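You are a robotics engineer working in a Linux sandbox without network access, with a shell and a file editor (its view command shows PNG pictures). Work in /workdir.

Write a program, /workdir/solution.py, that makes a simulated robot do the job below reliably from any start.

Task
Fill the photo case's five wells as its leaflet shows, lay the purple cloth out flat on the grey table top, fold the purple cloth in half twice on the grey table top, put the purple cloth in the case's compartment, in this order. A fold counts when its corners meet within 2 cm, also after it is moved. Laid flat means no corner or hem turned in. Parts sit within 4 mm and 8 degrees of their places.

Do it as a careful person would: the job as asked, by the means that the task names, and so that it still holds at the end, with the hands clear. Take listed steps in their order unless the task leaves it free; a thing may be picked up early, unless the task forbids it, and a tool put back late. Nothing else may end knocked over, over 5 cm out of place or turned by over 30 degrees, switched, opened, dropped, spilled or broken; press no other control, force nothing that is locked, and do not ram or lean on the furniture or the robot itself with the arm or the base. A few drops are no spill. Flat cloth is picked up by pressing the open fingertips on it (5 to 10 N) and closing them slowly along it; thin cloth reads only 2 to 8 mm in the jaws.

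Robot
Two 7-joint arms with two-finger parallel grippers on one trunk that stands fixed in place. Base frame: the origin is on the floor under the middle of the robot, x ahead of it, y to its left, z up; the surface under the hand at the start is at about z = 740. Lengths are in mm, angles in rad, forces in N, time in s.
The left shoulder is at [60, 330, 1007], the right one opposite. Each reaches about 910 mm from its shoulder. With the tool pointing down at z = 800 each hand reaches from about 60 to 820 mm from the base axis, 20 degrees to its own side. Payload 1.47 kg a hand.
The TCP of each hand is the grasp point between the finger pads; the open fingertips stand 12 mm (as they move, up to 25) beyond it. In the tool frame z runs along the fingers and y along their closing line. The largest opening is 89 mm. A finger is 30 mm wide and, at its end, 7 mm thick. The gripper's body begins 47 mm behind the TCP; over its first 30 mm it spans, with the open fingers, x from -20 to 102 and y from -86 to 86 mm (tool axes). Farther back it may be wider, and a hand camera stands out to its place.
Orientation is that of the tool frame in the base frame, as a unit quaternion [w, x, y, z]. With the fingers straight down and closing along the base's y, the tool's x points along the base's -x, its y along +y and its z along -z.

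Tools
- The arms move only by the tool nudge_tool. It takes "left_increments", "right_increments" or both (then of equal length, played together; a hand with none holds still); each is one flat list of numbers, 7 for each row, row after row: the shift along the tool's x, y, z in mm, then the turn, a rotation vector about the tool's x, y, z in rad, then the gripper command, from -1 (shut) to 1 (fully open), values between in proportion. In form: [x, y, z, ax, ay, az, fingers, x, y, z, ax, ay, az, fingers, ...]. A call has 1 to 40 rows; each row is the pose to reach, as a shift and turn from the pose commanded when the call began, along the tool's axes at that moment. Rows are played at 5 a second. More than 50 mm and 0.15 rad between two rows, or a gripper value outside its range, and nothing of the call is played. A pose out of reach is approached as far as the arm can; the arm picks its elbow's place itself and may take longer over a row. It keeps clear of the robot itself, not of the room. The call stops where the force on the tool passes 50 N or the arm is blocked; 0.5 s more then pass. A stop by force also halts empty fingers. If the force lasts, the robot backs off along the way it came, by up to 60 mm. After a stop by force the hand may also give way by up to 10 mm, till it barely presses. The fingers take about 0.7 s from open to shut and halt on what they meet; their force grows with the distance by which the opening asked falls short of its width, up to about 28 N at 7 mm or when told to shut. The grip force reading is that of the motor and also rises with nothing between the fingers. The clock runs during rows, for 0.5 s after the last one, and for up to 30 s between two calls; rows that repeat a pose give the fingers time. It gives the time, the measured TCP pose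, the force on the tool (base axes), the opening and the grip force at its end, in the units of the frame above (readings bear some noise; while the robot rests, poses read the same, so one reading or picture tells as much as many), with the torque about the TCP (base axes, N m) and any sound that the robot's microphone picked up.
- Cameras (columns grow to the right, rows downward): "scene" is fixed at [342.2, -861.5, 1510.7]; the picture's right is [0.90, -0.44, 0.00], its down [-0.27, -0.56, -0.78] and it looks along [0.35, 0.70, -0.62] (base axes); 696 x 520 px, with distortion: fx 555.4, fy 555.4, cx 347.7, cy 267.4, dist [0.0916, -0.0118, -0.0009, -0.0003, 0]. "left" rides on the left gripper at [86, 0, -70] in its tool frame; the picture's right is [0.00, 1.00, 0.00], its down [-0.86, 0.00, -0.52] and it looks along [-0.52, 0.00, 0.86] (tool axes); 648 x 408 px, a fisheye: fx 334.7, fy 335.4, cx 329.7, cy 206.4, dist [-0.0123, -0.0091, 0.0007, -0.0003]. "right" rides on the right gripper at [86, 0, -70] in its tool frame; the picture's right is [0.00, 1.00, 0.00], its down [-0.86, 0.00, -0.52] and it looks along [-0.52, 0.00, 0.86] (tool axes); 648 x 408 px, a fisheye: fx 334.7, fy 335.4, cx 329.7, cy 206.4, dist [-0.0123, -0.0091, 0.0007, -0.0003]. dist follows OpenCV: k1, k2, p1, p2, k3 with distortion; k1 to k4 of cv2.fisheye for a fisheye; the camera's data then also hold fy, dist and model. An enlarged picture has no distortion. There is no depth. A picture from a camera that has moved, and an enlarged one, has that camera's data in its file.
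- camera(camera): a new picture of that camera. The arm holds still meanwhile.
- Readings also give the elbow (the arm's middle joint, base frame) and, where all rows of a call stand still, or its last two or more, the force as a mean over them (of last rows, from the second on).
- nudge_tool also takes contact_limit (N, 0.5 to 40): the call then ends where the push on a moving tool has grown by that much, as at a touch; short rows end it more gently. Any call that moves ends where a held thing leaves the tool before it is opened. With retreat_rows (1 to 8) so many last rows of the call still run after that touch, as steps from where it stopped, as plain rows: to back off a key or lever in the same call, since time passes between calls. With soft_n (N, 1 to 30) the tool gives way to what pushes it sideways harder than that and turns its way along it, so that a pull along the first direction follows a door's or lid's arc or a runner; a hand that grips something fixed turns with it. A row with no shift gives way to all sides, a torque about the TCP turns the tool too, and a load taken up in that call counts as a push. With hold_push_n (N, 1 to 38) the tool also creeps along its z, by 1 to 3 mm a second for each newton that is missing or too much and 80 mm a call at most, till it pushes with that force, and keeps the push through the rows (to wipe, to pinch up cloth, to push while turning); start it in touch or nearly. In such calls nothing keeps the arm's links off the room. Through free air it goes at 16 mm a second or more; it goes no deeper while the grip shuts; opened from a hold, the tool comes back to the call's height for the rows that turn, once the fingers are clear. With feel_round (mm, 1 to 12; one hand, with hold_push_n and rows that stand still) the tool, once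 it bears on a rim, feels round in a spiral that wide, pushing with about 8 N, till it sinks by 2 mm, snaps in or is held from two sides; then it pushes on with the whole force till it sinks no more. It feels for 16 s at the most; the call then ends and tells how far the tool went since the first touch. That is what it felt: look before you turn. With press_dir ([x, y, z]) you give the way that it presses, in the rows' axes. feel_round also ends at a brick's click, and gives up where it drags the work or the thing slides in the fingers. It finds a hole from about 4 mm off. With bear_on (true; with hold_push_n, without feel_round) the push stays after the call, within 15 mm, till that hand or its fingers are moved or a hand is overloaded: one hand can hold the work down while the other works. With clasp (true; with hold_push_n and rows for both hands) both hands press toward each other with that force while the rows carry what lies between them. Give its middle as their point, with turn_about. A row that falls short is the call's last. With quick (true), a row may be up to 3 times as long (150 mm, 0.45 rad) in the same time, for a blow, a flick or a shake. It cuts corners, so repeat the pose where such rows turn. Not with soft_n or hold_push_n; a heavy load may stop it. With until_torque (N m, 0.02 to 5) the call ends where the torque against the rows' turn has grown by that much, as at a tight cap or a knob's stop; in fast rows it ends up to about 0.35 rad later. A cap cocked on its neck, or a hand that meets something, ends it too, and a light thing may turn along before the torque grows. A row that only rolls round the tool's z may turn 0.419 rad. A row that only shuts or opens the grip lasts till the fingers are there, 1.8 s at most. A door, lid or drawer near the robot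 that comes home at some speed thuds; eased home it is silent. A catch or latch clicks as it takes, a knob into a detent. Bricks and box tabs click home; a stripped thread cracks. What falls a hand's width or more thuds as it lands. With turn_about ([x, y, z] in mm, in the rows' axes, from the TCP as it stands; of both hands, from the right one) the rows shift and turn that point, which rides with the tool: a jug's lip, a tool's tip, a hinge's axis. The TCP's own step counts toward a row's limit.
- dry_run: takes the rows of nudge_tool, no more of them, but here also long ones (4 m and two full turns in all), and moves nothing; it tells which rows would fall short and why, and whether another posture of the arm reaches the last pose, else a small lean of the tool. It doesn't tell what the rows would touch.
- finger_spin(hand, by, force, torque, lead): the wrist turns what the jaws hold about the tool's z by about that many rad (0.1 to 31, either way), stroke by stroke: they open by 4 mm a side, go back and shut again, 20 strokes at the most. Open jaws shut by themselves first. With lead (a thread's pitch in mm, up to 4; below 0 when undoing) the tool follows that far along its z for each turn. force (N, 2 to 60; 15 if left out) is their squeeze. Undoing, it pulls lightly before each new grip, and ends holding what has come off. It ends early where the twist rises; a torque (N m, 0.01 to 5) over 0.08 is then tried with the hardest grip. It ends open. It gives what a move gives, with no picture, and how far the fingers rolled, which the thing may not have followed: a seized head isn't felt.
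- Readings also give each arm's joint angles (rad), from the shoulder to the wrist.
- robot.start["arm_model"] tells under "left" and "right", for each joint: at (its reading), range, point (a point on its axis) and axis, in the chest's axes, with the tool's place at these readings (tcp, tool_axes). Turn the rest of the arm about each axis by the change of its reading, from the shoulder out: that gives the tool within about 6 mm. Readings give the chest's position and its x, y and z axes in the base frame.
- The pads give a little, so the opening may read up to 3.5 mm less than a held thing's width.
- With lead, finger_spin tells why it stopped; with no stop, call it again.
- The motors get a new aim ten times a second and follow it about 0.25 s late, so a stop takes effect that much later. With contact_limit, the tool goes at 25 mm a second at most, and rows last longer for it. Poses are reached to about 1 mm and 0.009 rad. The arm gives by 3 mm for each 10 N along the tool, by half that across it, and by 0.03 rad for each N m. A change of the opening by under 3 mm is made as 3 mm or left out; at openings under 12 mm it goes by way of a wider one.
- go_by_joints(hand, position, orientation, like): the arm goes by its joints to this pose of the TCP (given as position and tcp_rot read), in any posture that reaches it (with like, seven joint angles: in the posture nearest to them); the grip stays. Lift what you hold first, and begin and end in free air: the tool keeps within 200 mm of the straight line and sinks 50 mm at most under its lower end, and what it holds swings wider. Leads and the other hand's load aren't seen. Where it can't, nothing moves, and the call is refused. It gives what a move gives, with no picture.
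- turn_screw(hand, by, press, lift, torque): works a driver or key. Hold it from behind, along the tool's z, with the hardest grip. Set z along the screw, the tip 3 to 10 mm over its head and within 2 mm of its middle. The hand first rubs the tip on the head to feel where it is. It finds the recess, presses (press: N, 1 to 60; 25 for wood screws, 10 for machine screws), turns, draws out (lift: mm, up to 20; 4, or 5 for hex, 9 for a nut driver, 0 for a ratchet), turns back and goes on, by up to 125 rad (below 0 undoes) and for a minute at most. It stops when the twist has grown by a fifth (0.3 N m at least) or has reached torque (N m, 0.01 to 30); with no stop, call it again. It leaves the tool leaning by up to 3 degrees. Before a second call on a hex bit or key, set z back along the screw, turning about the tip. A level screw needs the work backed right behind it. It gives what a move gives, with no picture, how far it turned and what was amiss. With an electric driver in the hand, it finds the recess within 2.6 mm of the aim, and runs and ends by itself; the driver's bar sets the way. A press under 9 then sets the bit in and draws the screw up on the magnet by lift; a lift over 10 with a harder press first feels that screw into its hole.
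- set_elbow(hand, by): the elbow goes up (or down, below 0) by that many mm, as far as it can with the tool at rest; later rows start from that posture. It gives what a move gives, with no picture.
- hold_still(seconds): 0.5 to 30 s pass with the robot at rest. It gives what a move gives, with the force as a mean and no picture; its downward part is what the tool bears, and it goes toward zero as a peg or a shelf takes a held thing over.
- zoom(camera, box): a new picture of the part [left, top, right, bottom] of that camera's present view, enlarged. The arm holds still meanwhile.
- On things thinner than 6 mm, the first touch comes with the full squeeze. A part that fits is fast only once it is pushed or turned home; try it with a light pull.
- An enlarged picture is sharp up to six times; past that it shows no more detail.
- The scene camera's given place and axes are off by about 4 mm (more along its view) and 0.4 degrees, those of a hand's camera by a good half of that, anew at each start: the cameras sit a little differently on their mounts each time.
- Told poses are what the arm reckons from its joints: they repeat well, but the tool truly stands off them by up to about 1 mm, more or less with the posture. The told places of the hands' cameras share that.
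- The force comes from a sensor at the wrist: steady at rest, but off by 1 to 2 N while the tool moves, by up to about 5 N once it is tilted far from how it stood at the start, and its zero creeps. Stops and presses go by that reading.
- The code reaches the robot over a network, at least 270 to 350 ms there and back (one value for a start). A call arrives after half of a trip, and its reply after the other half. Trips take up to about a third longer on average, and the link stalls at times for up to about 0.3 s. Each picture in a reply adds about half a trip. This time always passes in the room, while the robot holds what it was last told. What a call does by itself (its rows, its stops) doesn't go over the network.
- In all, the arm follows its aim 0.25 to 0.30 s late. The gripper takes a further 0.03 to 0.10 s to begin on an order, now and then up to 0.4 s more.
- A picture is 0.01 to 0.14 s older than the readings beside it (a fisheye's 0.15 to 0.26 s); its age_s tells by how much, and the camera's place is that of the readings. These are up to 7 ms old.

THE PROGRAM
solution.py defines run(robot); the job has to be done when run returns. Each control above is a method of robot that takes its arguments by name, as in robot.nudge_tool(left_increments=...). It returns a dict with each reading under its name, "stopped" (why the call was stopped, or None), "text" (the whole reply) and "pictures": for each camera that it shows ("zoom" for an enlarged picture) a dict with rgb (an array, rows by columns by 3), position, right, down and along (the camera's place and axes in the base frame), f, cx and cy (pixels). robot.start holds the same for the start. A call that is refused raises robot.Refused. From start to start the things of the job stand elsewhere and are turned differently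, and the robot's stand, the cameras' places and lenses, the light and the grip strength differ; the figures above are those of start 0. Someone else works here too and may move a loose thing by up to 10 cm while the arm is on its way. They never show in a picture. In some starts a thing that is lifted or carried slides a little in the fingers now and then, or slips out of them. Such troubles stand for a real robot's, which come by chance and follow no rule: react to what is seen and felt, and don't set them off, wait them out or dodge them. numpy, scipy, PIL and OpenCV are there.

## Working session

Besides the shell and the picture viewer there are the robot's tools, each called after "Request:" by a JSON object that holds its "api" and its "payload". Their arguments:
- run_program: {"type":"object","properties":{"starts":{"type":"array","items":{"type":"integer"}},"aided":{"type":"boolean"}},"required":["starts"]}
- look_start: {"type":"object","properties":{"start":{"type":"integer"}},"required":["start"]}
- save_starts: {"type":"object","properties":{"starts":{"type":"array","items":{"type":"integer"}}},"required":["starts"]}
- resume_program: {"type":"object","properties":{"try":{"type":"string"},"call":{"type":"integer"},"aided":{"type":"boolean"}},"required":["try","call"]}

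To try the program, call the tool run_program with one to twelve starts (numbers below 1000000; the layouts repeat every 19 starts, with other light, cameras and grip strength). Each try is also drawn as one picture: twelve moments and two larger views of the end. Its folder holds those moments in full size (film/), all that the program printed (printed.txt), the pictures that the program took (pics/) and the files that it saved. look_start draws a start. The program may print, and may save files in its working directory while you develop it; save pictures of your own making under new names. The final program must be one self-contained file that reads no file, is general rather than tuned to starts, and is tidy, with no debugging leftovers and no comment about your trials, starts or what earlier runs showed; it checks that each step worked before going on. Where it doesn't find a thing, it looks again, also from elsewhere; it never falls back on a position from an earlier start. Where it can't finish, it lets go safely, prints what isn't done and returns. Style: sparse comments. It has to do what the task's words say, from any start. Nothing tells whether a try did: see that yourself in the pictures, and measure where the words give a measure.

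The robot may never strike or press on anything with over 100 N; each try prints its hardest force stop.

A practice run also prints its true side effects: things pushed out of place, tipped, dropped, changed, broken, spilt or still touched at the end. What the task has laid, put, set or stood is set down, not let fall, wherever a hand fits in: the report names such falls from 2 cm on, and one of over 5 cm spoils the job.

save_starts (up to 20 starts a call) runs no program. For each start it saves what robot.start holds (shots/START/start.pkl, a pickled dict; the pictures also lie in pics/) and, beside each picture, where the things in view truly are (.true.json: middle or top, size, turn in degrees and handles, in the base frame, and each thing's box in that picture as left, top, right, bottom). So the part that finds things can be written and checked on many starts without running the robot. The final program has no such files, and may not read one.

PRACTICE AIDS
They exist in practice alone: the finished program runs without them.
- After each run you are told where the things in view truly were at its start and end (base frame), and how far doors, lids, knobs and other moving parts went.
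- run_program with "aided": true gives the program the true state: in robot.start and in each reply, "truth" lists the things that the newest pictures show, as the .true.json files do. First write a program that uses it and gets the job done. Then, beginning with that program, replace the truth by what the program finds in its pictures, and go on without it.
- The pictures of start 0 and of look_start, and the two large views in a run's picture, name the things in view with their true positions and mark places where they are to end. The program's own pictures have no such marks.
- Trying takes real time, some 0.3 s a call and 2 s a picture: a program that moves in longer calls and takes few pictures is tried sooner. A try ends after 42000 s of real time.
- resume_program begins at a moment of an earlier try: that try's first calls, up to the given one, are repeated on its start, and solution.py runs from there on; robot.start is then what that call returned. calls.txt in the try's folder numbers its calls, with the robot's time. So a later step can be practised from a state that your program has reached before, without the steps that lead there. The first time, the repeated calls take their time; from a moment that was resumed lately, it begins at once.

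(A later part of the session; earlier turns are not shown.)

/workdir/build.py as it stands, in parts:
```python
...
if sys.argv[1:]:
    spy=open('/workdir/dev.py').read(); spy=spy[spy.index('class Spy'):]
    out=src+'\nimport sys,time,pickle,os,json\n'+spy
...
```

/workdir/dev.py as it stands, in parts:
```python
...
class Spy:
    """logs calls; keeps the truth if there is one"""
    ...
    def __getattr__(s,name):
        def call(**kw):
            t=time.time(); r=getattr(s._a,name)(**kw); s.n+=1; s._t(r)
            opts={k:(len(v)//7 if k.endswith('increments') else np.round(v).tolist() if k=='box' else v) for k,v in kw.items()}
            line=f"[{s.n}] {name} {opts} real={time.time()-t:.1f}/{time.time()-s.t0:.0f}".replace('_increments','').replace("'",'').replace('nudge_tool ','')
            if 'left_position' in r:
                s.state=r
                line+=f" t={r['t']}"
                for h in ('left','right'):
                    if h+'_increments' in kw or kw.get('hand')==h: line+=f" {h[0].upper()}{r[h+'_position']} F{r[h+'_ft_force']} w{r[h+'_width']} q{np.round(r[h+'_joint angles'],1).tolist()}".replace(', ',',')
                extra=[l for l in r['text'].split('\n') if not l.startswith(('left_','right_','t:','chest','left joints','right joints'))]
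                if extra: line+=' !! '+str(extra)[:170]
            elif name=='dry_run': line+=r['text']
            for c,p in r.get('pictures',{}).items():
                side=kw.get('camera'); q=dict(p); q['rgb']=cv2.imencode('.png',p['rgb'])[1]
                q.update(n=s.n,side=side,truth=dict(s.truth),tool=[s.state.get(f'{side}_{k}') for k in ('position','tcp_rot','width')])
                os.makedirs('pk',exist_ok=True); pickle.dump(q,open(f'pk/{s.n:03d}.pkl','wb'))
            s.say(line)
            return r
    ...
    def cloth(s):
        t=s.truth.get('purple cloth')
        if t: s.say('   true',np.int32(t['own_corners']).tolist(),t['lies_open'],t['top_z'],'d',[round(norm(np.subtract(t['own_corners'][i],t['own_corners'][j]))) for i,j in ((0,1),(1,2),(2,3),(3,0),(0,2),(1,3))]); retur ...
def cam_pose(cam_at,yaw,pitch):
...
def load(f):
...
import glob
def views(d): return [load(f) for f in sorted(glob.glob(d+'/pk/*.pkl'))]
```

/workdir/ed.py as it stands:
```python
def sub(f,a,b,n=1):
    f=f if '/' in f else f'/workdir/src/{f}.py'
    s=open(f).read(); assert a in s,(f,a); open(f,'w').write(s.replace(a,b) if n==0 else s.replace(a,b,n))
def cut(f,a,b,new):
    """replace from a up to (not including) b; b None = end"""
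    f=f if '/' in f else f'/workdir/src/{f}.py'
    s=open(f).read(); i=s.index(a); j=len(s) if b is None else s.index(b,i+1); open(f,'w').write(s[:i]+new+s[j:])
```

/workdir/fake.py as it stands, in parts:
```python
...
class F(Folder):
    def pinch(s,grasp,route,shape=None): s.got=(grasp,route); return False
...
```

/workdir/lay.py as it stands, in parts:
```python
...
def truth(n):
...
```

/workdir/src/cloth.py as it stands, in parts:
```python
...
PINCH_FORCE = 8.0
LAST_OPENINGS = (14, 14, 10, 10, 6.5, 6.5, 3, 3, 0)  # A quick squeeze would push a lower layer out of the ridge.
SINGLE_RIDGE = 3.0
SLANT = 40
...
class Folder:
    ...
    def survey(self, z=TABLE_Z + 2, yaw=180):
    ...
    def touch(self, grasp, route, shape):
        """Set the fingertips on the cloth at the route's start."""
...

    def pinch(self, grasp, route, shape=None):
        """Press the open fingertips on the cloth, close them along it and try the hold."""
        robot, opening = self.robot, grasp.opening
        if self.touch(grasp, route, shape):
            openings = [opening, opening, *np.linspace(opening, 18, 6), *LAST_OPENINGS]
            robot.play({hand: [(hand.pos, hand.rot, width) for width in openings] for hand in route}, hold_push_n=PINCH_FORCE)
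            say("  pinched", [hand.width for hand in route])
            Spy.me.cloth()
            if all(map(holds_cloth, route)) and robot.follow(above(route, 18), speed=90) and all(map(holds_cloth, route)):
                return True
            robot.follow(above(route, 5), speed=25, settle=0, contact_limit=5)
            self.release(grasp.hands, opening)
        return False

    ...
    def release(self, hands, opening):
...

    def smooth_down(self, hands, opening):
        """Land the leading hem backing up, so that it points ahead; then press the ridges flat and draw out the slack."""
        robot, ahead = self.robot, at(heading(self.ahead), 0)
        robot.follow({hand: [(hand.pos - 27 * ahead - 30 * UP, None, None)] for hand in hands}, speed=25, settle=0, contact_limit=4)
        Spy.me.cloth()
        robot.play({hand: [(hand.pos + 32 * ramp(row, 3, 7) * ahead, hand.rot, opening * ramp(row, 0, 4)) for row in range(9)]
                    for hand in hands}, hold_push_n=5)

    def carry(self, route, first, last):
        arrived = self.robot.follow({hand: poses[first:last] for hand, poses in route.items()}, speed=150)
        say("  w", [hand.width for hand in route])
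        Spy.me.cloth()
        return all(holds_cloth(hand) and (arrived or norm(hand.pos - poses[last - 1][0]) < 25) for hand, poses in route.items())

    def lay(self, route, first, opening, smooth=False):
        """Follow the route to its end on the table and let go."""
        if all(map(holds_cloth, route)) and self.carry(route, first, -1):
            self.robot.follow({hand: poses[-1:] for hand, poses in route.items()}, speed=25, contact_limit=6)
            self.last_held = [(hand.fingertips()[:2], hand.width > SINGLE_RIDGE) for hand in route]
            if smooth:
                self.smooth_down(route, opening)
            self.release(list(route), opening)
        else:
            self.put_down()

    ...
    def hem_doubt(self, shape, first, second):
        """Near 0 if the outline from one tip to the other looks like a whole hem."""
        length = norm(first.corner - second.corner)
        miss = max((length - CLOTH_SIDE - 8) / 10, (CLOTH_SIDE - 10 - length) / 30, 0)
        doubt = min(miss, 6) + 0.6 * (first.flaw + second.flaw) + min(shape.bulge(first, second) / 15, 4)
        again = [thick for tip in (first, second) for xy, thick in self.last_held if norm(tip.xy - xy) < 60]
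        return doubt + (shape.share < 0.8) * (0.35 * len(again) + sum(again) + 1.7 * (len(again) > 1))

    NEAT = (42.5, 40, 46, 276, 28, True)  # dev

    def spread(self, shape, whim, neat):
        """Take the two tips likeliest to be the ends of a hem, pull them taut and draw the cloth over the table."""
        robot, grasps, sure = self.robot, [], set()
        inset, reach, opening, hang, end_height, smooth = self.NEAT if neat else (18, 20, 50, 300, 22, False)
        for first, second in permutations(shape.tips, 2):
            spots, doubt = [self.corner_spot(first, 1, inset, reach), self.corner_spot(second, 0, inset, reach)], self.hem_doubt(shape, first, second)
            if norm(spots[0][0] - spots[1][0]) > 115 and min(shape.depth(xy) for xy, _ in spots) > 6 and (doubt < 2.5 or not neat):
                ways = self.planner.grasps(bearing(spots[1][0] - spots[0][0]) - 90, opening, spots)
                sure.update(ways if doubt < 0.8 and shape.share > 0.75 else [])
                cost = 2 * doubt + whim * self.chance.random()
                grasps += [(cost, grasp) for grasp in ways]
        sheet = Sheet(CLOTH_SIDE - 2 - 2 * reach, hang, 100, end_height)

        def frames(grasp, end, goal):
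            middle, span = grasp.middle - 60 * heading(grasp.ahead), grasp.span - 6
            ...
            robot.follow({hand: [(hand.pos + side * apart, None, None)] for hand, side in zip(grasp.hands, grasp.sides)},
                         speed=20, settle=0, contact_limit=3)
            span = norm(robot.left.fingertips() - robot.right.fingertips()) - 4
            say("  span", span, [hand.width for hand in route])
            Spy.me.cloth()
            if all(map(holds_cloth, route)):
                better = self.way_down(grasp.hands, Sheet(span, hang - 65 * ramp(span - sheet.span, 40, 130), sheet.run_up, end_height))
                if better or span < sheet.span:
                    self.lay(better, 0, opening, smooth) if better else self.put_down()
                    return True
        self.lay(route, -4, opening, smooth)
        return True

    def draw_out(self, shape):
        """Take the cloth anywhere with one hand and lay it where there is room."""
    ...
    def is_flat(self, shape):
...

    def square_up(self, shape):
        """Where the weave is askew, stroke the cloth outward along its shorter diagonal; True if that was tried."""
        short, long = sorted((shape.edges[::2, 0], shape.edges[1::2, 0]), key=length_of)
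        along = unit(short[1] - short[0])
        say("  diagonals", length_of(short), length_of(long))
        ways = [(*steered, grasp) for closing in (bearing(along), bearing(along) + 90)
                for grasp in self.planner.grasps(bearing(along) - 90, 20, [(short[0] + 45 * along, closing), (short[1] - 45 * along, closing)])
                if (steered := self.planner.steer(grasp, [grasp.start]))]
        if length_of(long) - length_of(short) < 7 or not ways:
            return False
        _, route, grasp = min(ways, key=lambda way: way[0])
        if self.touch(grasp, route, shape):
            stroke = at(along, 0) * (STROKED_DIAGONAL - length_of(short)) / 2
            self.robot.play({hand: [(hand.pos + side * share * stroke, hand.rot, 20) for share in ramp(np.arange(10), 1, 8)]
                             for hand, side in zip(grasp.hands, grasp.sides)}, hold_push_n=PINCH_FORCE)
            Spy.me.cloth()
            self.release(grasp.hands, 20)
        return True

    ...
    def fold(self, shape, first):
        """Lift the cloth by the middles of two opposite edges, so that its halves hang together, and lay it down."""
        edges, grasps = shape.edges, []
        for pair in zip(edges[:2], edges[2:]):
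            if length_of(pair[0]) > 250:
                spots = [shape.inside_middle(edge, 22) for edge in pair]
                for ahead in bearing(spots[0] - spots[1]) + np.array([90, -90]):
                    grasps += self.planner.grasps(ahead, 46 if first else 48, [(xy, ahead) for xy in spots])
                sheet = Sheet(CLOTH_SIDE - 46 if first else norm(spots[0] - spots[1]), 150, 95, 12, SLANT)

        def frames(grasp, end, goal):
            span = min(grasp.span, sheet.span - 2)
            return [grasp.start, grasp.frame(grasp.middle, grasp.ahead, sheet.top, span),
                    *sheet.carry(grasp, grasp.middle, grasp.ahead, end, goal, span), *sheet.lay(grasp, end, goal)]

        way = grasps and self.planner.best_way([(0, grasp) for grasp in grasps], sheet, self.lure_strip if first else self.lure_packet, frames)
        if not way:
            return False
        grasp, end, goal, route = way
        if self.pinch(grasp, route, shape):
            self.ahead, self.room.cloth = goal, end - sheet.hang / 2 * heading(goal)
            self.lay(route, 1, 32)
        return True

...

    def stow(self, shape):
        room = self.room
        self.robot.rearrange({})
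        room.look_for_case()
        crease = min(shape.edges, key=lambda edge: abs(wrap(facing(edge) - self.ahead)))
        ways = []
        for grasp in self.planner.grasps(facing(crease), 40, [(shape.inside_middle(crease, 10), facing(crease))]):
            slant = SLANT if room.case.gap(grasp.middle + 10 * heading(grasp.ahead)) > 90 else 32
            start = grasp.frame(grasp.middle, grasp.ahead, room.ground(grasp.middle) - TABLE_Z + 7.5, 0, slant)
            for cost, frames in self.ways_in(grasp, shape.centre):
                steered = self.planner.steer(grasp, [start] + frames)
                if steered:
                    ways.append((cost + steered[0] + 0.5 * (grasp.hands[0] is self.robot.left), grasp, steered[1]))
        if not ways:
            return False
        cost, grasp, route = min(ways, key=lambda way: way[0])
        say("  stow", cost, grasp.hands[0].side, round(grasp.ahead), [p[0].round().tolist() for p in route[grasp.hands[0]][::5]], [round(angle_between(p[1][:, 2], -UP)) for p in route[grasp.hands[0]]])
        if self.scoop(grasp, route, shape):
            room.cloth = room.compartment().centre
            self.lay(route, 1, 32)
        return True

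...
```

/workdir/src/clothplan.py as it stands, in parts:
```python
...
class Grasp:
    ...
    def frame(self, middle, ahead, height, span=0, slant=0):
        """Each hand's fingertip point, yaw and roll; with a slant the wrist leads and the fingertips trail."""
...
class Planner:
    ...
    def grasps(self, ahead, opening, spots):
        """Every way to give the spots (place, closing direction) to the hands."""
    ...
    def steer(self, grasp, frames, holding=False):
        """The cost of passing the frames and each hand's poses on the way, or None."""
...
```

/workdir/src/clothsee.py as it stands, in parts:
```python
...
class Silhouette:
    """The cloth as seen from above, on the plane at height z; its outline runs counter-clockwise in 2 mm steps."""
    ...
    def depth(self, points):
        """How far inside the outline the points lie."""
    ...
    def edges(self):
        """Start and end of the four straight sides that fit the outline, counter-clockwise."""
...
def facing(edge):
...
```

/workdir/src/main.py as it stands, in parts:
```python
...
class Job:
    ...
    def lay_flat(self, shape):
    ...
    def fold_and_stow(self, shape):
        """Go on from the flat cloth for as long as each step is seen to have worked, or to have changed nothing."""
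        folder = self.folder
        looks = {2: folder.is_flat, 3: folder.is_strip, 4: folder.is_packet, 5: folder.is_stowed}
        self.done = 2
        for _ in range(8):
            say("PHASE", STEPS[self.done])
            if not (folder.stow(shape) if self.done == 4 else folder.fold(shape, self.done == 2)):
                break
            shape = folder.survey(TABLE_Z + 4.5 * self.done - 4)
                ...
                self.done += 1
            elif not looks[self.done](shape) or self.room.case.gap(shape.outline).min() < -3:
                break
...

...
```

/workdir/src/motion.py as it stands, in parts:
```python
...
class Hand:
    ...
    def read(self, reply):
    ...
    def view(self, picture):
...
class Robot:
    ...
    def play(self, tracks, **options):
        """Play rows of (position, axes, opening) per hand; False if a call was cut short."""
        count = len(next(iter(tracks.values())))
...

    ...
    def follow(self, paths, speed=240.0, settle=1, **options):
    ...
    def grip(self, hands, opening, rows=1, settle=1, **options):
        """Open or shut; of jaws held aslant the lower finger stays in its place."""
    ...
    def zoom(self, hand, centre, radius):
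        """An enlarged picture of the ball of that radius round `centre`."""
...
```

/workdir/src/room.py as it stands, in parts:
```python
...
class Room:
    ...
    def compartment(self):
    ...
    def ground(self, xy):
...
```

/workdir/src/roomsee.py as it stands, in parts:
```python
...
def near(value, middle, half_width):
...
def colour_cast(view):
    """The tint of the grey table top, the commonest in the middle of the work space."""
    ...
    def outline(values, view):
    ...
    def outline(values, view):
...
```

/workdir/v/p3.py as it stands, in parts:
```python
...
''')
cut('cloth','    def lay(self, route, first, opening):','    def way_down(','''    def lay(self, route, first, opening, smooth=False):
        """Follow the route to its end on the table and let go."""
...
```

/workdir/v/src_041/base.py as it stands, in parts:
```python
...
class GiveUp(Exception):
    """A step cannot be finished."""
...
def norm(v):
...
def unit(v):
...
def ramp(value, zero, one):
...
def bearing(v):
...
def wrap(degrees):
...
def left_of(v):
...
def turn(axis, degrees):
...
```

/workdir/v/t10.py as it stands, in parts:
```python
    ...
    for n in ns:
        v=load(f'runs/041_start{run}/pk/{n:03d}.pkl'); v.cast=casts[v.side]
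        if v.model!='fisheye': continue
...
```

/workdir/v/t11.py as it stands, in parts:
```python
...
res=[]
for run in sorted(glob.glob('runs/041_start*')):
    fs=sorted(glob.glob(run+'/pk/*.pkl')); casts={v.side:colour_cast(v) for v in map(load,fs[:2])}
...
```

View /workdir/v/a.png

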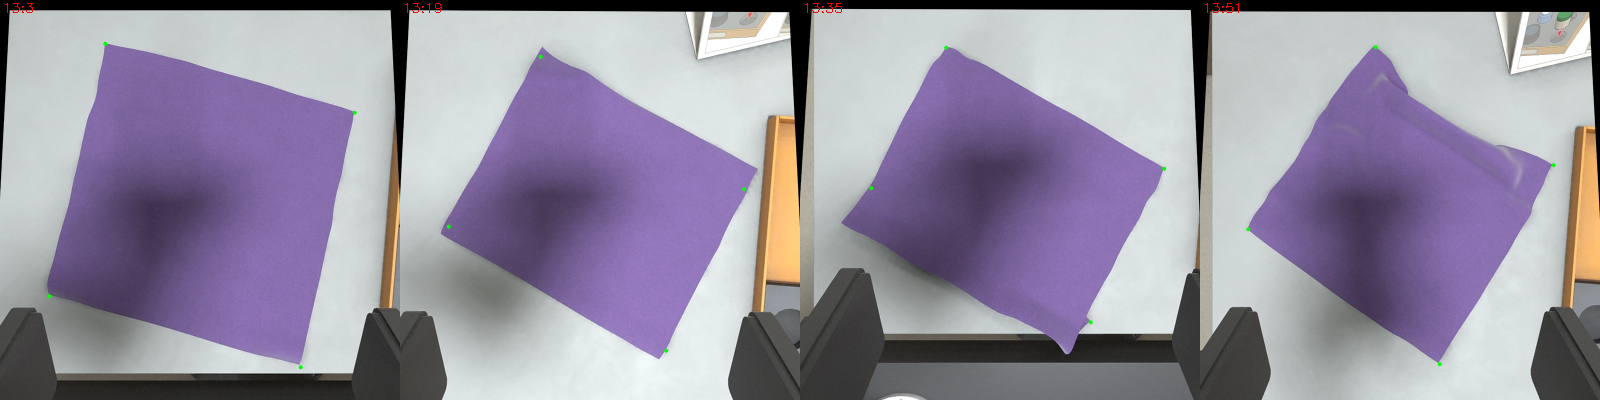

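```bash
cd /workdir && ./lx 045_start13 5 14 170 | sed 's/ q\[[^]]*\]//g' | grep -v true; ./lx 045_start13 26 28 200 | sed 's/ q\[[^]]*\]//g' | grep -v true; grep -o "^\[[0-9]*\] .*real=[0-9.]*" runs/045_start13/log.txt | sed -n '4,19p' | sed 's/{.*}//' | tr '\n' ' '
```

```text
[5] {right: 15,left: 15,contact_limit: 5} t=109 L[582,266,765] F[0,-0.2,1.1] w45 R[515,25,764] F[-0.2,0,1.3] w44 q[0.9,0.6,-0.2,1.8,0.2,0.7
[6] {right: 17,left: 17,hold_push_n: 8} t=115 L[584,265,766] F[1.1,-0.5,7.8] w2 R[516,26,765] F[-0.7,0.3,8.6] w2 q[0.9,0.6,-0.2,1.8,0.2,0.7
  pinched [2,2]
[7] {right: 2,left: 2} t=116 L[578,267,775] F[0.1,-0.2,-0.1] w2 R[512,23,775] F[-0.3,0.4,-0.1] w2
[8] {right: 17,left: 17} t=121 L[341,382,1063] F[0.1,-0.4,-0.7] w2 R[217,171,1063] F[0,0.2,-0.4] w2
  w [2,2]
[9] {right: 17,left: 17} t=125 L[637,218,801] F[0,-0.2,-0.1] w2 R[510,-3.3,801] F[-0.3,0.1,-0.3] w2
  w [2,2]
[10] {right: 9,left: 9,contact_limit: 6} t=128 L[669,202,792] F[-0.2,-0.2,-0.1] w2 R[540,-21,792] F[-0.2,0.4,-0.2] w2 q[0.8,0.6,-0.3,1.8,
[11] {right: 9,left: 9,contact_limit: 4} t=130 L[657,209,777] F[-0.2,-0.6,0.2] w2 R[529,-14,778] F[-0.2,0.6,-0.1] w2 q[0.8,0.6,-0.3,1.8,0
[12] {right: 9,left: 9,hold_push_n: 5} t=132 L[686,193,764] F[-0.5,0.5,2.9] w46 R[557,-30,764] F[-1,0,3.5] w46 q[0.8,0.7,-0.3,1.8,0.2,0.8
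[13] {right: 2,left: 2} t=134 L[686,193,764] F[-0.4,0.4,3] w46 R[557,-30,764] F[-1,0,3.6] w46
[14] {right: 4,left: 4} t=135 L[685,193,832] F[0,-0.3,0] w46 R[556,-31,832] F[-0.1,0.6,-0.3] w46
[26] {left: 9,right: 9,contact_limit: 6} t=168 L[358,326,793] F[0.2,-0.3,-0.1] w2 R[252,144,793] F[-0.1,0.3,-0.4] w2
[27] {left: 9,right: 9,contact_limit: 4} t=171 L[370,319,776] F[0.2,-0.2,0.3] w2 R[265,137,778] F[-0.5,0.1,0.1] w2 !! ["stopped in row 7 (
[28] {left: 9,right: 9,hold_push_n: 5} t=174 L[344,334,764] F[1.1,-0.2,6.1] w46 R[237,154,764] F[0.9,-0.2,4.9] w46
[4]  real=7.4 [5]  real=7.8 [6]  real=30.9 [7]  real=8.8 [8]  real=33.7 [9]  real=31.0 [10]  real=19.7 [11]  real=16.2 [12]  real=20.1 [13]  real=7.6 [14]  real=8.8 [15] camera  real=2.3 [16] camera  real=1.8 [17]  real=10.6 [18] camera  real=2.0 [19] zoom  real=2.0 
```

```bash
cd /workdir; cat > v/t12.py <<'E'
exec(open('dev.py').read())
import re
def say(*a): pass
rows=[]
for run in sorted(glob.glob('runs/041_start*')+glob.glob('runs/029_start*')):
    fs=sorted(glob.glob(run+'/pk/*.pkl')); casts={v.side:colour_cast(v) for v in map(load,fs[:2])}
    n=0
    for l in open(run+'/log.txt'):
        if l.startswith('['): n=int(l[1:l.index(']')])
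        elif l.startswith('survey') and float(l.split()[3])>96:
            v=load(f'{run}/pk/{n:03d}.pkl'); v.cast=casts[v.side]; C=np.array(v.truth['purple cloth']['own_corners'])
            s=Silhouette(v,C.mean(0)[:2],742); Q=s.edges[:,0]
            k=np.linalg.norm(Q[:,None]-C[:,:2],axis=2).argmin(1); off=np.median(C[k,:2]-Q,axis=0)
            for q,c in zip(Q,C[k]):
                d=unit(q-s.centre); p=(s.outline-q)@d; i=p.argmax(); near=s.outline[p>p[i]-5]; wd=np.ptp(near@left_of(d))
                rows.append((round(-p[i]),round(wd),round(-(c[:2]-off-q)@d),int(c[2]-740),run[7]+'_'+run.split('start')[1],n))
for r in sorted(rows):
    if r[0]>=6 or r[2]>11: print(*r,end=' | ')
print(len(rows))
E
python3 v/t12.py
```

```text
-1 8 22 1 1_57 191 | 0 11 14 27 1_67 534 | 6 11 2 1 1_63 323 | 6 11 6 9 1_63 691 | 6 13 4 1 1_57 191 | 6 13 10 15 1_63 485 | 6 15 1 1 1_63 963 | 6 15 9 1 1_63 564 | 6 15 10 4 1_63 513 | 6 17 3 1 1_63 388 | 6 17 4 2 1_59 178 | 6 17 4 2 1_59 181 | 6 24 3 1 9_13 32 | 7 6 3 1 9_10 42 | 7 7 2 1 9_10 45 | 7 9 -1 1 1_60 268 | 7 9 0 1 1_60 277 | 7 10 8 14 1_67 483 | 7 12 13 2 1_63 551 | 7 13 4 9 1_63 526 | 7 13 11 22 1_67 470 | 7 15 2 1 1_63 374 | 7 15 2 1 1_67 293 | 7 15 2 1 1_67 296 | 7 15 9 19 1_63 564 | 7 18 3 1 1_63 391 | 7 18 11 8 1_63 963 | 8 8 9 15 1_67 456 | 8 10 7 6 1_57 431 | 8 10 13 10 1_63 577 | 8 11 8 1 1_63 616 | 8 11 18 1 1_67 293 | 8 12 5 2 1_63 691 | 8 13 4 1 1_63 963 | 8 13 12 9 1_63 539 | 8 13 18 1 1_67 296 | 8 17 1 1 1_63 886 | 8 17 6 1 1_63 616 | 9 10 14 11 1_63 526 | 9 15 4 12 1_67 406 | 9 15 10 20 1_63 551 | 9 21 11 17 1_67 418 | 9 23 10 1 1_63 910 | 9 25 4 1 1_63 388 | 10 10 9 5 1_67 394 | 10 12 1 2 1_57 431 | 10 14 14 19 1_63 499 | 10 18 17 20 1_63 513 | 10 22 39 1 1_63 577 | 10 29 10 1 1_63 923 | 11 8 8 1 1_67 394 | 11 9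 12 17 1_63 485 | 11 12 26 12 1_67 406 | 11 13 18 13 1_67 418 | 11 15 11 16 1_63 513 | 11 17 11 1 1_63 590 | 11 23 3 -7 1_57 415 | 11 30 17 1 1_63 936 | 12 12 27 13 1_67 431 | 12 13 24 13 1_67 456 | 12 20 14 21 1_67 470 | 13 12 27 13 1_67 443 | 13 26 14 1 1_57 191 | 14 15 17 21 1_63 539 | 14 16 11 1 1_63 602 | 15 10 16 17 1_67 483 | 15 13 10 6 1_63 577 | 15 17 14 16 1_63 499 | 15 30 14 16 1_67 495 | 15 34 16 16 1_67 508 | 15 38 16 1 1_63 949 | 15 40 9 1 1_63 898 | 16 32 22 13 1_63 551 | 17 32 19 13 1_63 564 | 19 13 26 20 1_67 508 | 19 24 28 1 1_63 374 | 19 26 31 1 1_63 336 | 19 30 18 11 1_63 539 | 20 13 27 21 1_67 495 | 20 13 31 21 1_67 534 | 20 50 33 1 1_63 910 | 21 53 30 1 1_63 949 | 21 54 32 1 1_63 923 | 22 52 39 1 1_63 886 | 22 54 32 1 1_63 936 | 28 41 56 1 1_63 323 | 236
```

```bash
cd /workdir; cat > v/p4.py <<'E'
from ed import *
cut('cloth','    def smooth_down(','    def carry(self, route','')
sub('cloth','''            if smooth:
                self.smooth_down(route, opening)
''','')
sub('cloth','def lay(self, route, first, opening, smooth=False):','def lay(self, route, first, opening):')
sub('cloth',', opening, smooth)',', opening)',0)
sub('cloth','inset, reach, opening, hang, end_height, smooth = self.NEAT if neat else (18, 20, 50, 300, 22, False)','inset, reach, opening, hang, end_height = self.NEAT if neat else (18, 20, 50, 300, 22)')
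sub('cloth','NEAT = (42.5, 40, 46, 276, 28, True)','NEAT = (18, 50, 50, 300, 22)')
sub('cloth','(doubt < 2.5 or not neat)','(doubt < 2.5 or shape.share > 0.85 or not neat)')
E
PYTHONPATH=. python3 v/p4.py
cat > solution.py <<'E'
exec(open('/workdir/v/head.py').read())
def go():
    s=f.survey(); f.is_flat(s)
    for v in ((18,50,50,300,22),(18,50,50,300,22),(42.5,45,46,276,28),(18,50,50,300,22)):
        f.NEAT=v; say('PHASE',v); f.spread(s,0,True); s=f.survey(); say('flat',f.is_flat(s))
E
```

```text
(no output)
```

Request:
{"api": "resume_program", "payload": {"try": "029_start13", "call": 32, "aided": true}}

```text
start 13: the program ran to its end; ended at 266 s after 59 calls; force stops 0; side effects: none; picture: runs/046_start13/film.png
truly, at the start (base frame, mm): orange photo case middle [437.0, -180.0, 753.0], turned -95.0 degrees; puck light middle [522.0, -393.0, 765.0], turned -111.0 degrees; macro lens middle [273.0, -375.0, 768.0], turned -90.0 degrees; ball head middle [337.0, -375.0, 777.0], turned -90.0 degrees; putty pot middle [448.0, -403.0, 767.0], turned -139.0 degrees; lens spray middle [362.0, -307.0, 762.0], turned -140.0 degrees; purple cloth middle [389.0, 92.0, 757.0], its own corners [[389.0, 211.0, 741.0], [443.0, 95.0, 741.0], [311.0, -6.0, 789.0], [334.0, 15.0, 753.0]], 22% lying open; grey table top top [599.0, -10.0, 740.0], turned 90.0 degrees; case's compartment top [493.0, -184.0, 745.0], turned -95.0 degrees; narrow plywood board middle [405.0, -375.0, 744.0], turned -90.0 degrees
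truly, at the end (base frame, mm): orange photo case middle [437.0, -180.0, 753.0], turned -95.0 degrees; puck light middle [522.0, -393.0, 765.0], turned -111.0 degrees; macro lens middle [273.0, -375.0, 768.0], turned -90.0 degrees; ball head middle [337.0, -375.0, 777.0], turned -90.0 degrees; putty pot middle [448.0, -403.0, 767.0], turned -139.0 degrees; lens spray middle [362.0, -307.0, 762.0], turned -140.0 degrees; purple cloth middle [520.0, 124.0, 743.0], its own corners [[670.0, 230.0, 741.0], [464.0, 315.0, 741.0], [293.0, 60.0, 741.0], [510.0, -61.0, 741.0]], 78% lying open; grey table top top [599.0, -10.0, 740.0], turned 90.0 degrees; case's compartment top [493.0, -184.0, 745.0], turned -95.0 degrees; narrow plywood board middle [405.0, -375.0, 744.0], turned -90.0 degrees; cross coupler middle [545.0, -535.0, 753.0], turned -45.0 degrees; nylon spacer middle [640.0, -530.0, 758.0], turned -90.0 degrees
```

```bash
cd /workdir && ./ll 1 | grep -v "neat\|way"; python3 surveys.py '046*' 320
```

```text
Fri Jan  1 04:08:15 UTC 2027
== runs/046_start13
   true [[631,298,741],[304,370,741],[212,44,741],[542,-26,741]] 0.97 748 d [335,339,337,336,490,462]
survey [423.9,171.9] 98.9 [([544,-25],0),([631,297],0),([311,375],0.2),([217,44],0)] [339,331,337,343]
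   true [[631,298,741],[304,370,741],[212,44,741],[542,-26,741]] 0.97 748 d [335,339,337,336,490,462]
  oblong [331.4,336.9,339,343.5] 2.8 3.5969 -4.9968996
PHASE (18,50,50,300,22)
  pinched [4.5,2]
   true [[631,292,747],[323,369,741],[232,43,741],[558,-12,745]] 0.92 759 d [318,338,331,313,470,448]
   true [[350,418,1064],[340,402,757],[121,155,757],[206,140,1068]] 0.15 1079 d [308,330,323,313,465,428]
   true [[669,233,780],[393,381,741],[222,90,741],[509,-53,780]] 0.9 792 d [316,338,323,328,471,451]
survey [484.4,144.4] 99.4 [([547,-79],0),([718,214],0),([425,372],0.1),([252,77],0)] [342,336,335,340]
   true [[717,211,741],[418,368,741],[248,77,741],[547,-79,748]] 0.98 749 d [338,337,337,336,488,465]
  oblong [335.4,336.2,339.9,341.7] 2.1969 3.1969 -4
flat True
PHASE (18,50,50,300,22)
  pinched [15.5,6]
   true [[712,209,748],[441,362,741],[265,72,741],[558,-77,746]] 0.92 759 d [311,339,329,325,468,454]
   true [[346,417,1063],[314,429,758],[132,147,753],[206,138,1071]] 0.17 1080 d [307,336,327,312,463,441]
   true [[661,233,773],[388,378,741],[219,83,741],[511,-52,783]] 0.91 793 d [311,340,324,322,468,449]
survey [483.1,141.4] 99.9 [([546,-85],0),([718,211],0),([424,370],0.2),([250,73],0)] [342,338,337,341]
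   true [[716,206,741],[418,366,741],[246,72,741],[547,-79,753]] 0.99 753 d [338,341,337,332,489,463]
  oblong [336.7,337.7,340.6,341.8] 2.8 3.1969 -3
flat True
PHASE (42.5,45,46,276,28)
  pinched [2.8,2.8]
   true [[708,211,741],[436,355,741],[265,61,741],[542,-79,741]] 0.9 765 d [308,340,310,334,468,447]
   true [[366,412,1004],[359,403,766],[207,104,764],[204,119,1007]] 0.08 1056 d [238,335,243,335,422,403]
   true [[661,241,742],[419,368,741],[249,74,741],[498,-55,748]] 0.81 796 d [273,340,281,338,445,430]
survey [494.2,139.3] 86.6 [([541,-79],0),([709,220],0),([455,357],0.1),([281,59],0)] [295,339,290,341]
   true [[676,237,741],[450,353,741],[278,59,741],[512,-65,741]] 0.85 759 d [254,341,265,344,436,423]
flat False
PHASE (18,50,50,300,22)
  pinched [12.8,6]
   true [[692,230,744],[473,346,741],[296,54,741],[530,-54,741]] 0.79 766 d [248,341,258,327,433,404]
   true [[327,417,1024],[333,386,810],[162,135,804],[180,143,1068]] 0.14 1091 d [216,304,265,314,394,386]
   true [[647,241,744],[444,316,741],[271,81,741],[492,-39,779]] 0.68 801 d [216,292,254,322,409,360]
survey [506.8,125.6] 79.3 [([548,-87],0),([711,208],0),([472,326],0.5),([296,60],0)] [304,339,252,324]
   true [[670,230,741],[464,315,741],[293,60,741],[510,-61,741]] 0.78 767 d [223,307,248,332,414,379]
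flat False
[20] {right: 17, left: 17, hold_push_n: 8.0} real=22.9/325 t=162.6 L[679.1,179.7,766.4] F[0.0,0.1,0.7] w6.0 R[559.6,-25.7,766.3] F[-0.4,0.0,0.9] w15.5 !! ['stopped in row 13 (left hand): the held thing left the tool; the commanded pose is now the measured one']
[34] {right: 17, left: 17, hold_push_n: 8.0} real=27.5/489 t=200.6 L[659.7,192.4,766.3] F[-0.2,0.3,0.8] w2.8 R[535.1,-22.6,766.1] F[-0.4,0.0,0.3] w2.8 !! ['stopped in row 15 (right hand): the held thing left the tool; the commanded pose is now the measured one']
0
```

View /workdir/v/a.png

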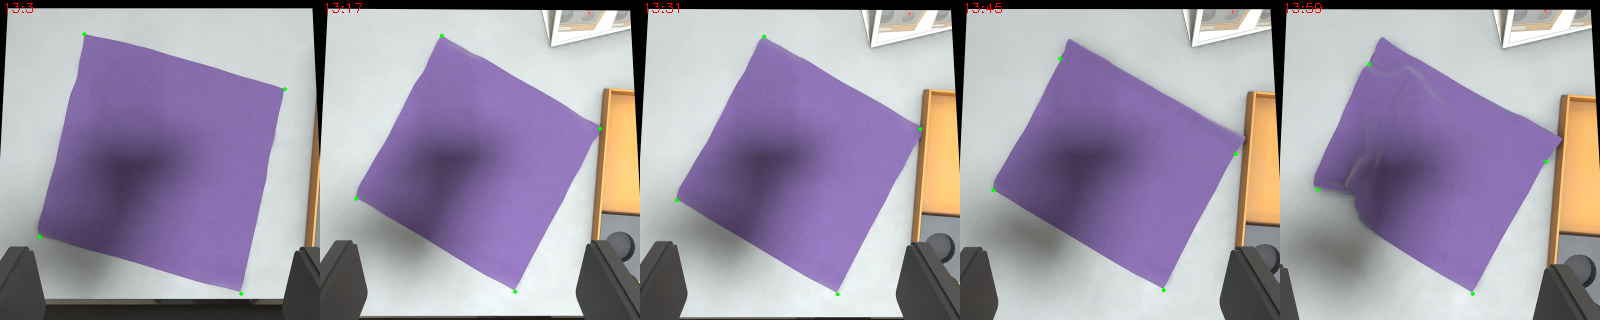

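```bash
cd /workdir; cat > v/p5.py <<'E'
from ed import *
cut('cloth','    def pinch(self, grasp, route, shape=None):','            say("  pinched"','''    def pinch(self, grasp, route, shape=None, closing=QUICK_CLOSING):
        """Press the open fingertips on the cloth, close them along it and try the hold."""
        robot, opening = self.robot, grasp.opening
        if self.touch(grasp, route, shape):
            openings = [opening] * 3 + closing
            while openings and not robot.play({hand: [(hand.pos, hand.rot, width) for width in openings] for hand in route},
                                              hold_push_n=PINCH_FORCE):
                openings = [width for width in openings[2:] if width < min(hand.width for hand in route) + 1.5]
''')
cut('cloth','LAST_OPENINGS =','SINGLE_RIDGE =','''QUICK_CLOSING = [40, 32, 24, 16, 0, 0]
SLOW_CLOSING = [42, 36, 30, 24, 18, 14, 14, 10, 10, 6.5, 6.5, 3, 3, 0]  # Keeps a lower layer inside the ridge.
''')
sub('cloth','''        if self.pinch(grasp, route, shape):
            self.ahead''','''        if self.pinch(grasp, route, shape, QUICK_CLOSING if first else SLOW_CLOSING):
            self.ahead''')
sub('cloth','''    def square_up(self, shape):''','''    def stroke(self, first, last, closings, opening, swing=0):
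        """The easiest grasp and route by which one hand goes from one point on the cloth to another, or None."""
        ways = [(*steered, grasp) for closing in closings for grasp in self.planner.grasps(closing, opening, [(first, closing)])
                if (steered := self.planner.steer(grasp, [grasp.start, grasp.frame(last, closing + swing, self.room.ground(last) - TABLE_Z)]))]
        return min(ways, key=lambda way: way[0])[:0:-1] if ways else None

    def iron(self, shape, corner, rows=8):
        """Sweep a curled corner outward and press it down."""
        robot, outward = self.robot, unit(corner - shape.centre)
        way = self.stroke(corner - 65 * outward, corner - 10 * outward, [bearing(outward)], 8)
        if way and self.touch(*way, None):
            hand = way[0].hands[0]
            robot.follow({hand: [(hand.pos + at(reach * outward, 2), None, None) for reach in (0, 55)]}, speed=50)
            robot.grip([hand], 8, rows=rows, hold_push_n=4)
            self.release([hand], 8)

    def square_up(self, shape):''')
sub('cloth','''        crease = min(shape.edges''','''        if room.compartment().gap(shape.centre) < 0:
            return self.settle_in(shape)
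        crease = min(shape.edges''')
sub('cloth','''    def stow(self, shape):''','''    def settle_in(self, shape):
        """Press on the folded cloth in the compartment and slide it square into the middle."""
        goal = self.room.compartment()
        swing = np.mean([wrap(4 * (goal.yaw - facing(edge))) / 4 for edge in shape.edges])
        spot = shape.centre + 25 * unit(goal.centre - shape.centre)
        end = goal.centre + (turn(UP, swing) @ at(spot - shape.centre, 0))[:2]
        way = self.stroke(spot, end, goal.yaw + np.array([0, 45, 90, 135]), 60, swing)
        say("  settle", end - spot, swing, bool(way))
        if way and self.touch(*way, None):
            hand = way[0].hands[0]
            self.robot.play({hand: [(hand.pos + share * at(end - spot, 0), turn(UP, share * swing) @ hand.rot, 60)
                                    for share in ramp(np.arange(14), 3, 12)]}, hold_push_n=6)
            self.release([hand], 60)
        return bool(way)

    def stow(self, shape):''')
sub('main','''            elif not looks[self.done](shape) or self.room.case.gap(shape.outline).min() < -3:''','''            elif not looks[self.done](shape):''')
sub('/workdir/dev.py','''            t=time.time(); r=getattr''','''            if time.time()-s.t0>getattr(Spy,'cap',9e9): Spy.cap=9e9; raise GiveUp('CAP')
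            t=time.time(); r=getattr''')
E
PYTHONPATH=. python3 v/p5.py
cat > v/x_loop.py <<'E'

Spy.cap=80*60
_work0=Job.work
def _work(self):
    Folder.NEAT=(18,50 if Spy.me.no%3 else 20,50,300,22)
    _work0(self); say('SUCCESS'); f=self.folder
    while 1:
        say('PHASE again'); f.draw_out(f.survey()); self.fold_and_stow(self.lay_flat(f.survey()))
Job.work=_work
_survey0=Folder.survey
def _survey(self,z=TABLE_Z+2,yaw=180):
    s=_survey0(self,z,yaw); x=Spy.me; C=np.array(x.truth['purple cloth']['own_corners'])
    hand=self.robot.left if norm(self.robot.left.pos-s.view.tool[0])<1 else self.robot.right
    if z>TABLE_Z+3:
        done=[]
        for c in C:
            if all(norm(c-d)>60 for d in done): done.append(c); self.robot.zoom(hand,c,60)
    elif s.share>0.945 and yaw==180 and sys._getframe(1).f_code.co_name=='flatten':
        bad=[q for q in s.edges[:,0] if C[np.linalg.norm(C[:,:2]-q,axis=1).argmin(),2]>746 or -25<s.depth(q)<-10]
        if bad:
            rows=int(self.chance.choice([5,30])); say('IRON',rows,[q.round().tolist() for q in bad],s.depth(np.array(bad)))
            for q in bad: self.iron(s,q,rows); x.cloth()
            s=_survey0(self,z,yaw)
    return s
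Folder.survey=_survey
E
cat fake.py | head -60; python3 build.py dev v/x_loop.py
```

```text
"""offline planner test with a fake robot and synthetic cloth"""
exec(open("/workdir/lay.py").read().split("if _"+"_name")[0])
import time
class Poly:
    """a view that shows a purple polygon"""
    def __init__(s,pts): s.p=np.array(pts,float)
    def tone(s,P):
        inside=Prism(s.p,0).gap(P)<0
        return np.where(inside[...,None],[0.3,-0.5,-0.5],[0,0,0])
def setup(n):
    T=truth(n)
    class Api: start=pickle.load(open(f'/workdir/shots/{n}/start.pkl','rb'))
    b=Robot(Api); room=Room(b)
    room.table=Box(T['grey table top']['top'],0,797,920); c=T['orange photo case']
    room.case=Box(c['centre'],bearing(np.subtract(T["case's compartment"]['top'],c['centre'])),336,216,766)
    for k,t in T.items():
        if 'leaflet' in k: room.leaflet=Box(t['centre'],t['yaw'],*t['size'][:2],1010)
    for k,y in zip(KINDS,(-70,-35,0,35,70)): room.parts[k]=Part(k,at(room.case.point([-90,y]),752+k.height/2),UP)
    return b,room
class F(Folder):
    def pinch(s,grasp,route,shape=None): s.got=(grasp,route); return False
    scoop=touch=pinch
def spy(f):
    old=f.planner.best_way
    def bw(*a,**k): f.way=old(*a,**k); return f.way
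    f.planner.best_way=bw
def sil(box): return Silhouette(Poly(box.corners()),box.centre,742)
if __name__=='__main__':
  for n in map(int,sys.argv[1:]):
    b,room=setup(n); f=F(b,room); spy(f); print('== layout',n,'comp',room.compartment().centre.round(),round(room.case.yaw)); t=time.time()
    box=Box(truth(n)['purple cloth']['centre'],20,190,170)
    for i in range(2):
        if not f.spread(sil(box),0): print('NO SPREAD'); break
        box=Box(f.way[1]-150*heading(f.way[2]),f.way[2],340,340)
    for sg in (1,-1):
        if not f.square_up(Silhouette(Poly(box.corners()+sg*8*np.outer([1,1,-1,-1],box.axes[0])),box.centre,742)): print('NO SQUARE')
    if not f.fold(sil(box),True): print('NO FOLD1'); continue
    box=Box(f.way[1]-70*heading(f.way[2]),f.way[2],168,340)
    if not f.fold(sil(box),False): print('NO FOLD2'); continue
    box=Box(f.way[1]-70*heading(f.way[2]),f.way[2],165,168); f.ahead=f.way[2]
    b.rearrange=lambda g:0; room.look_for_case=lambda:0
    if not f.stow(sil(box)): print('NO STOW')
    print('  %.1fs'%(time.time()-t))
2150 lines
```

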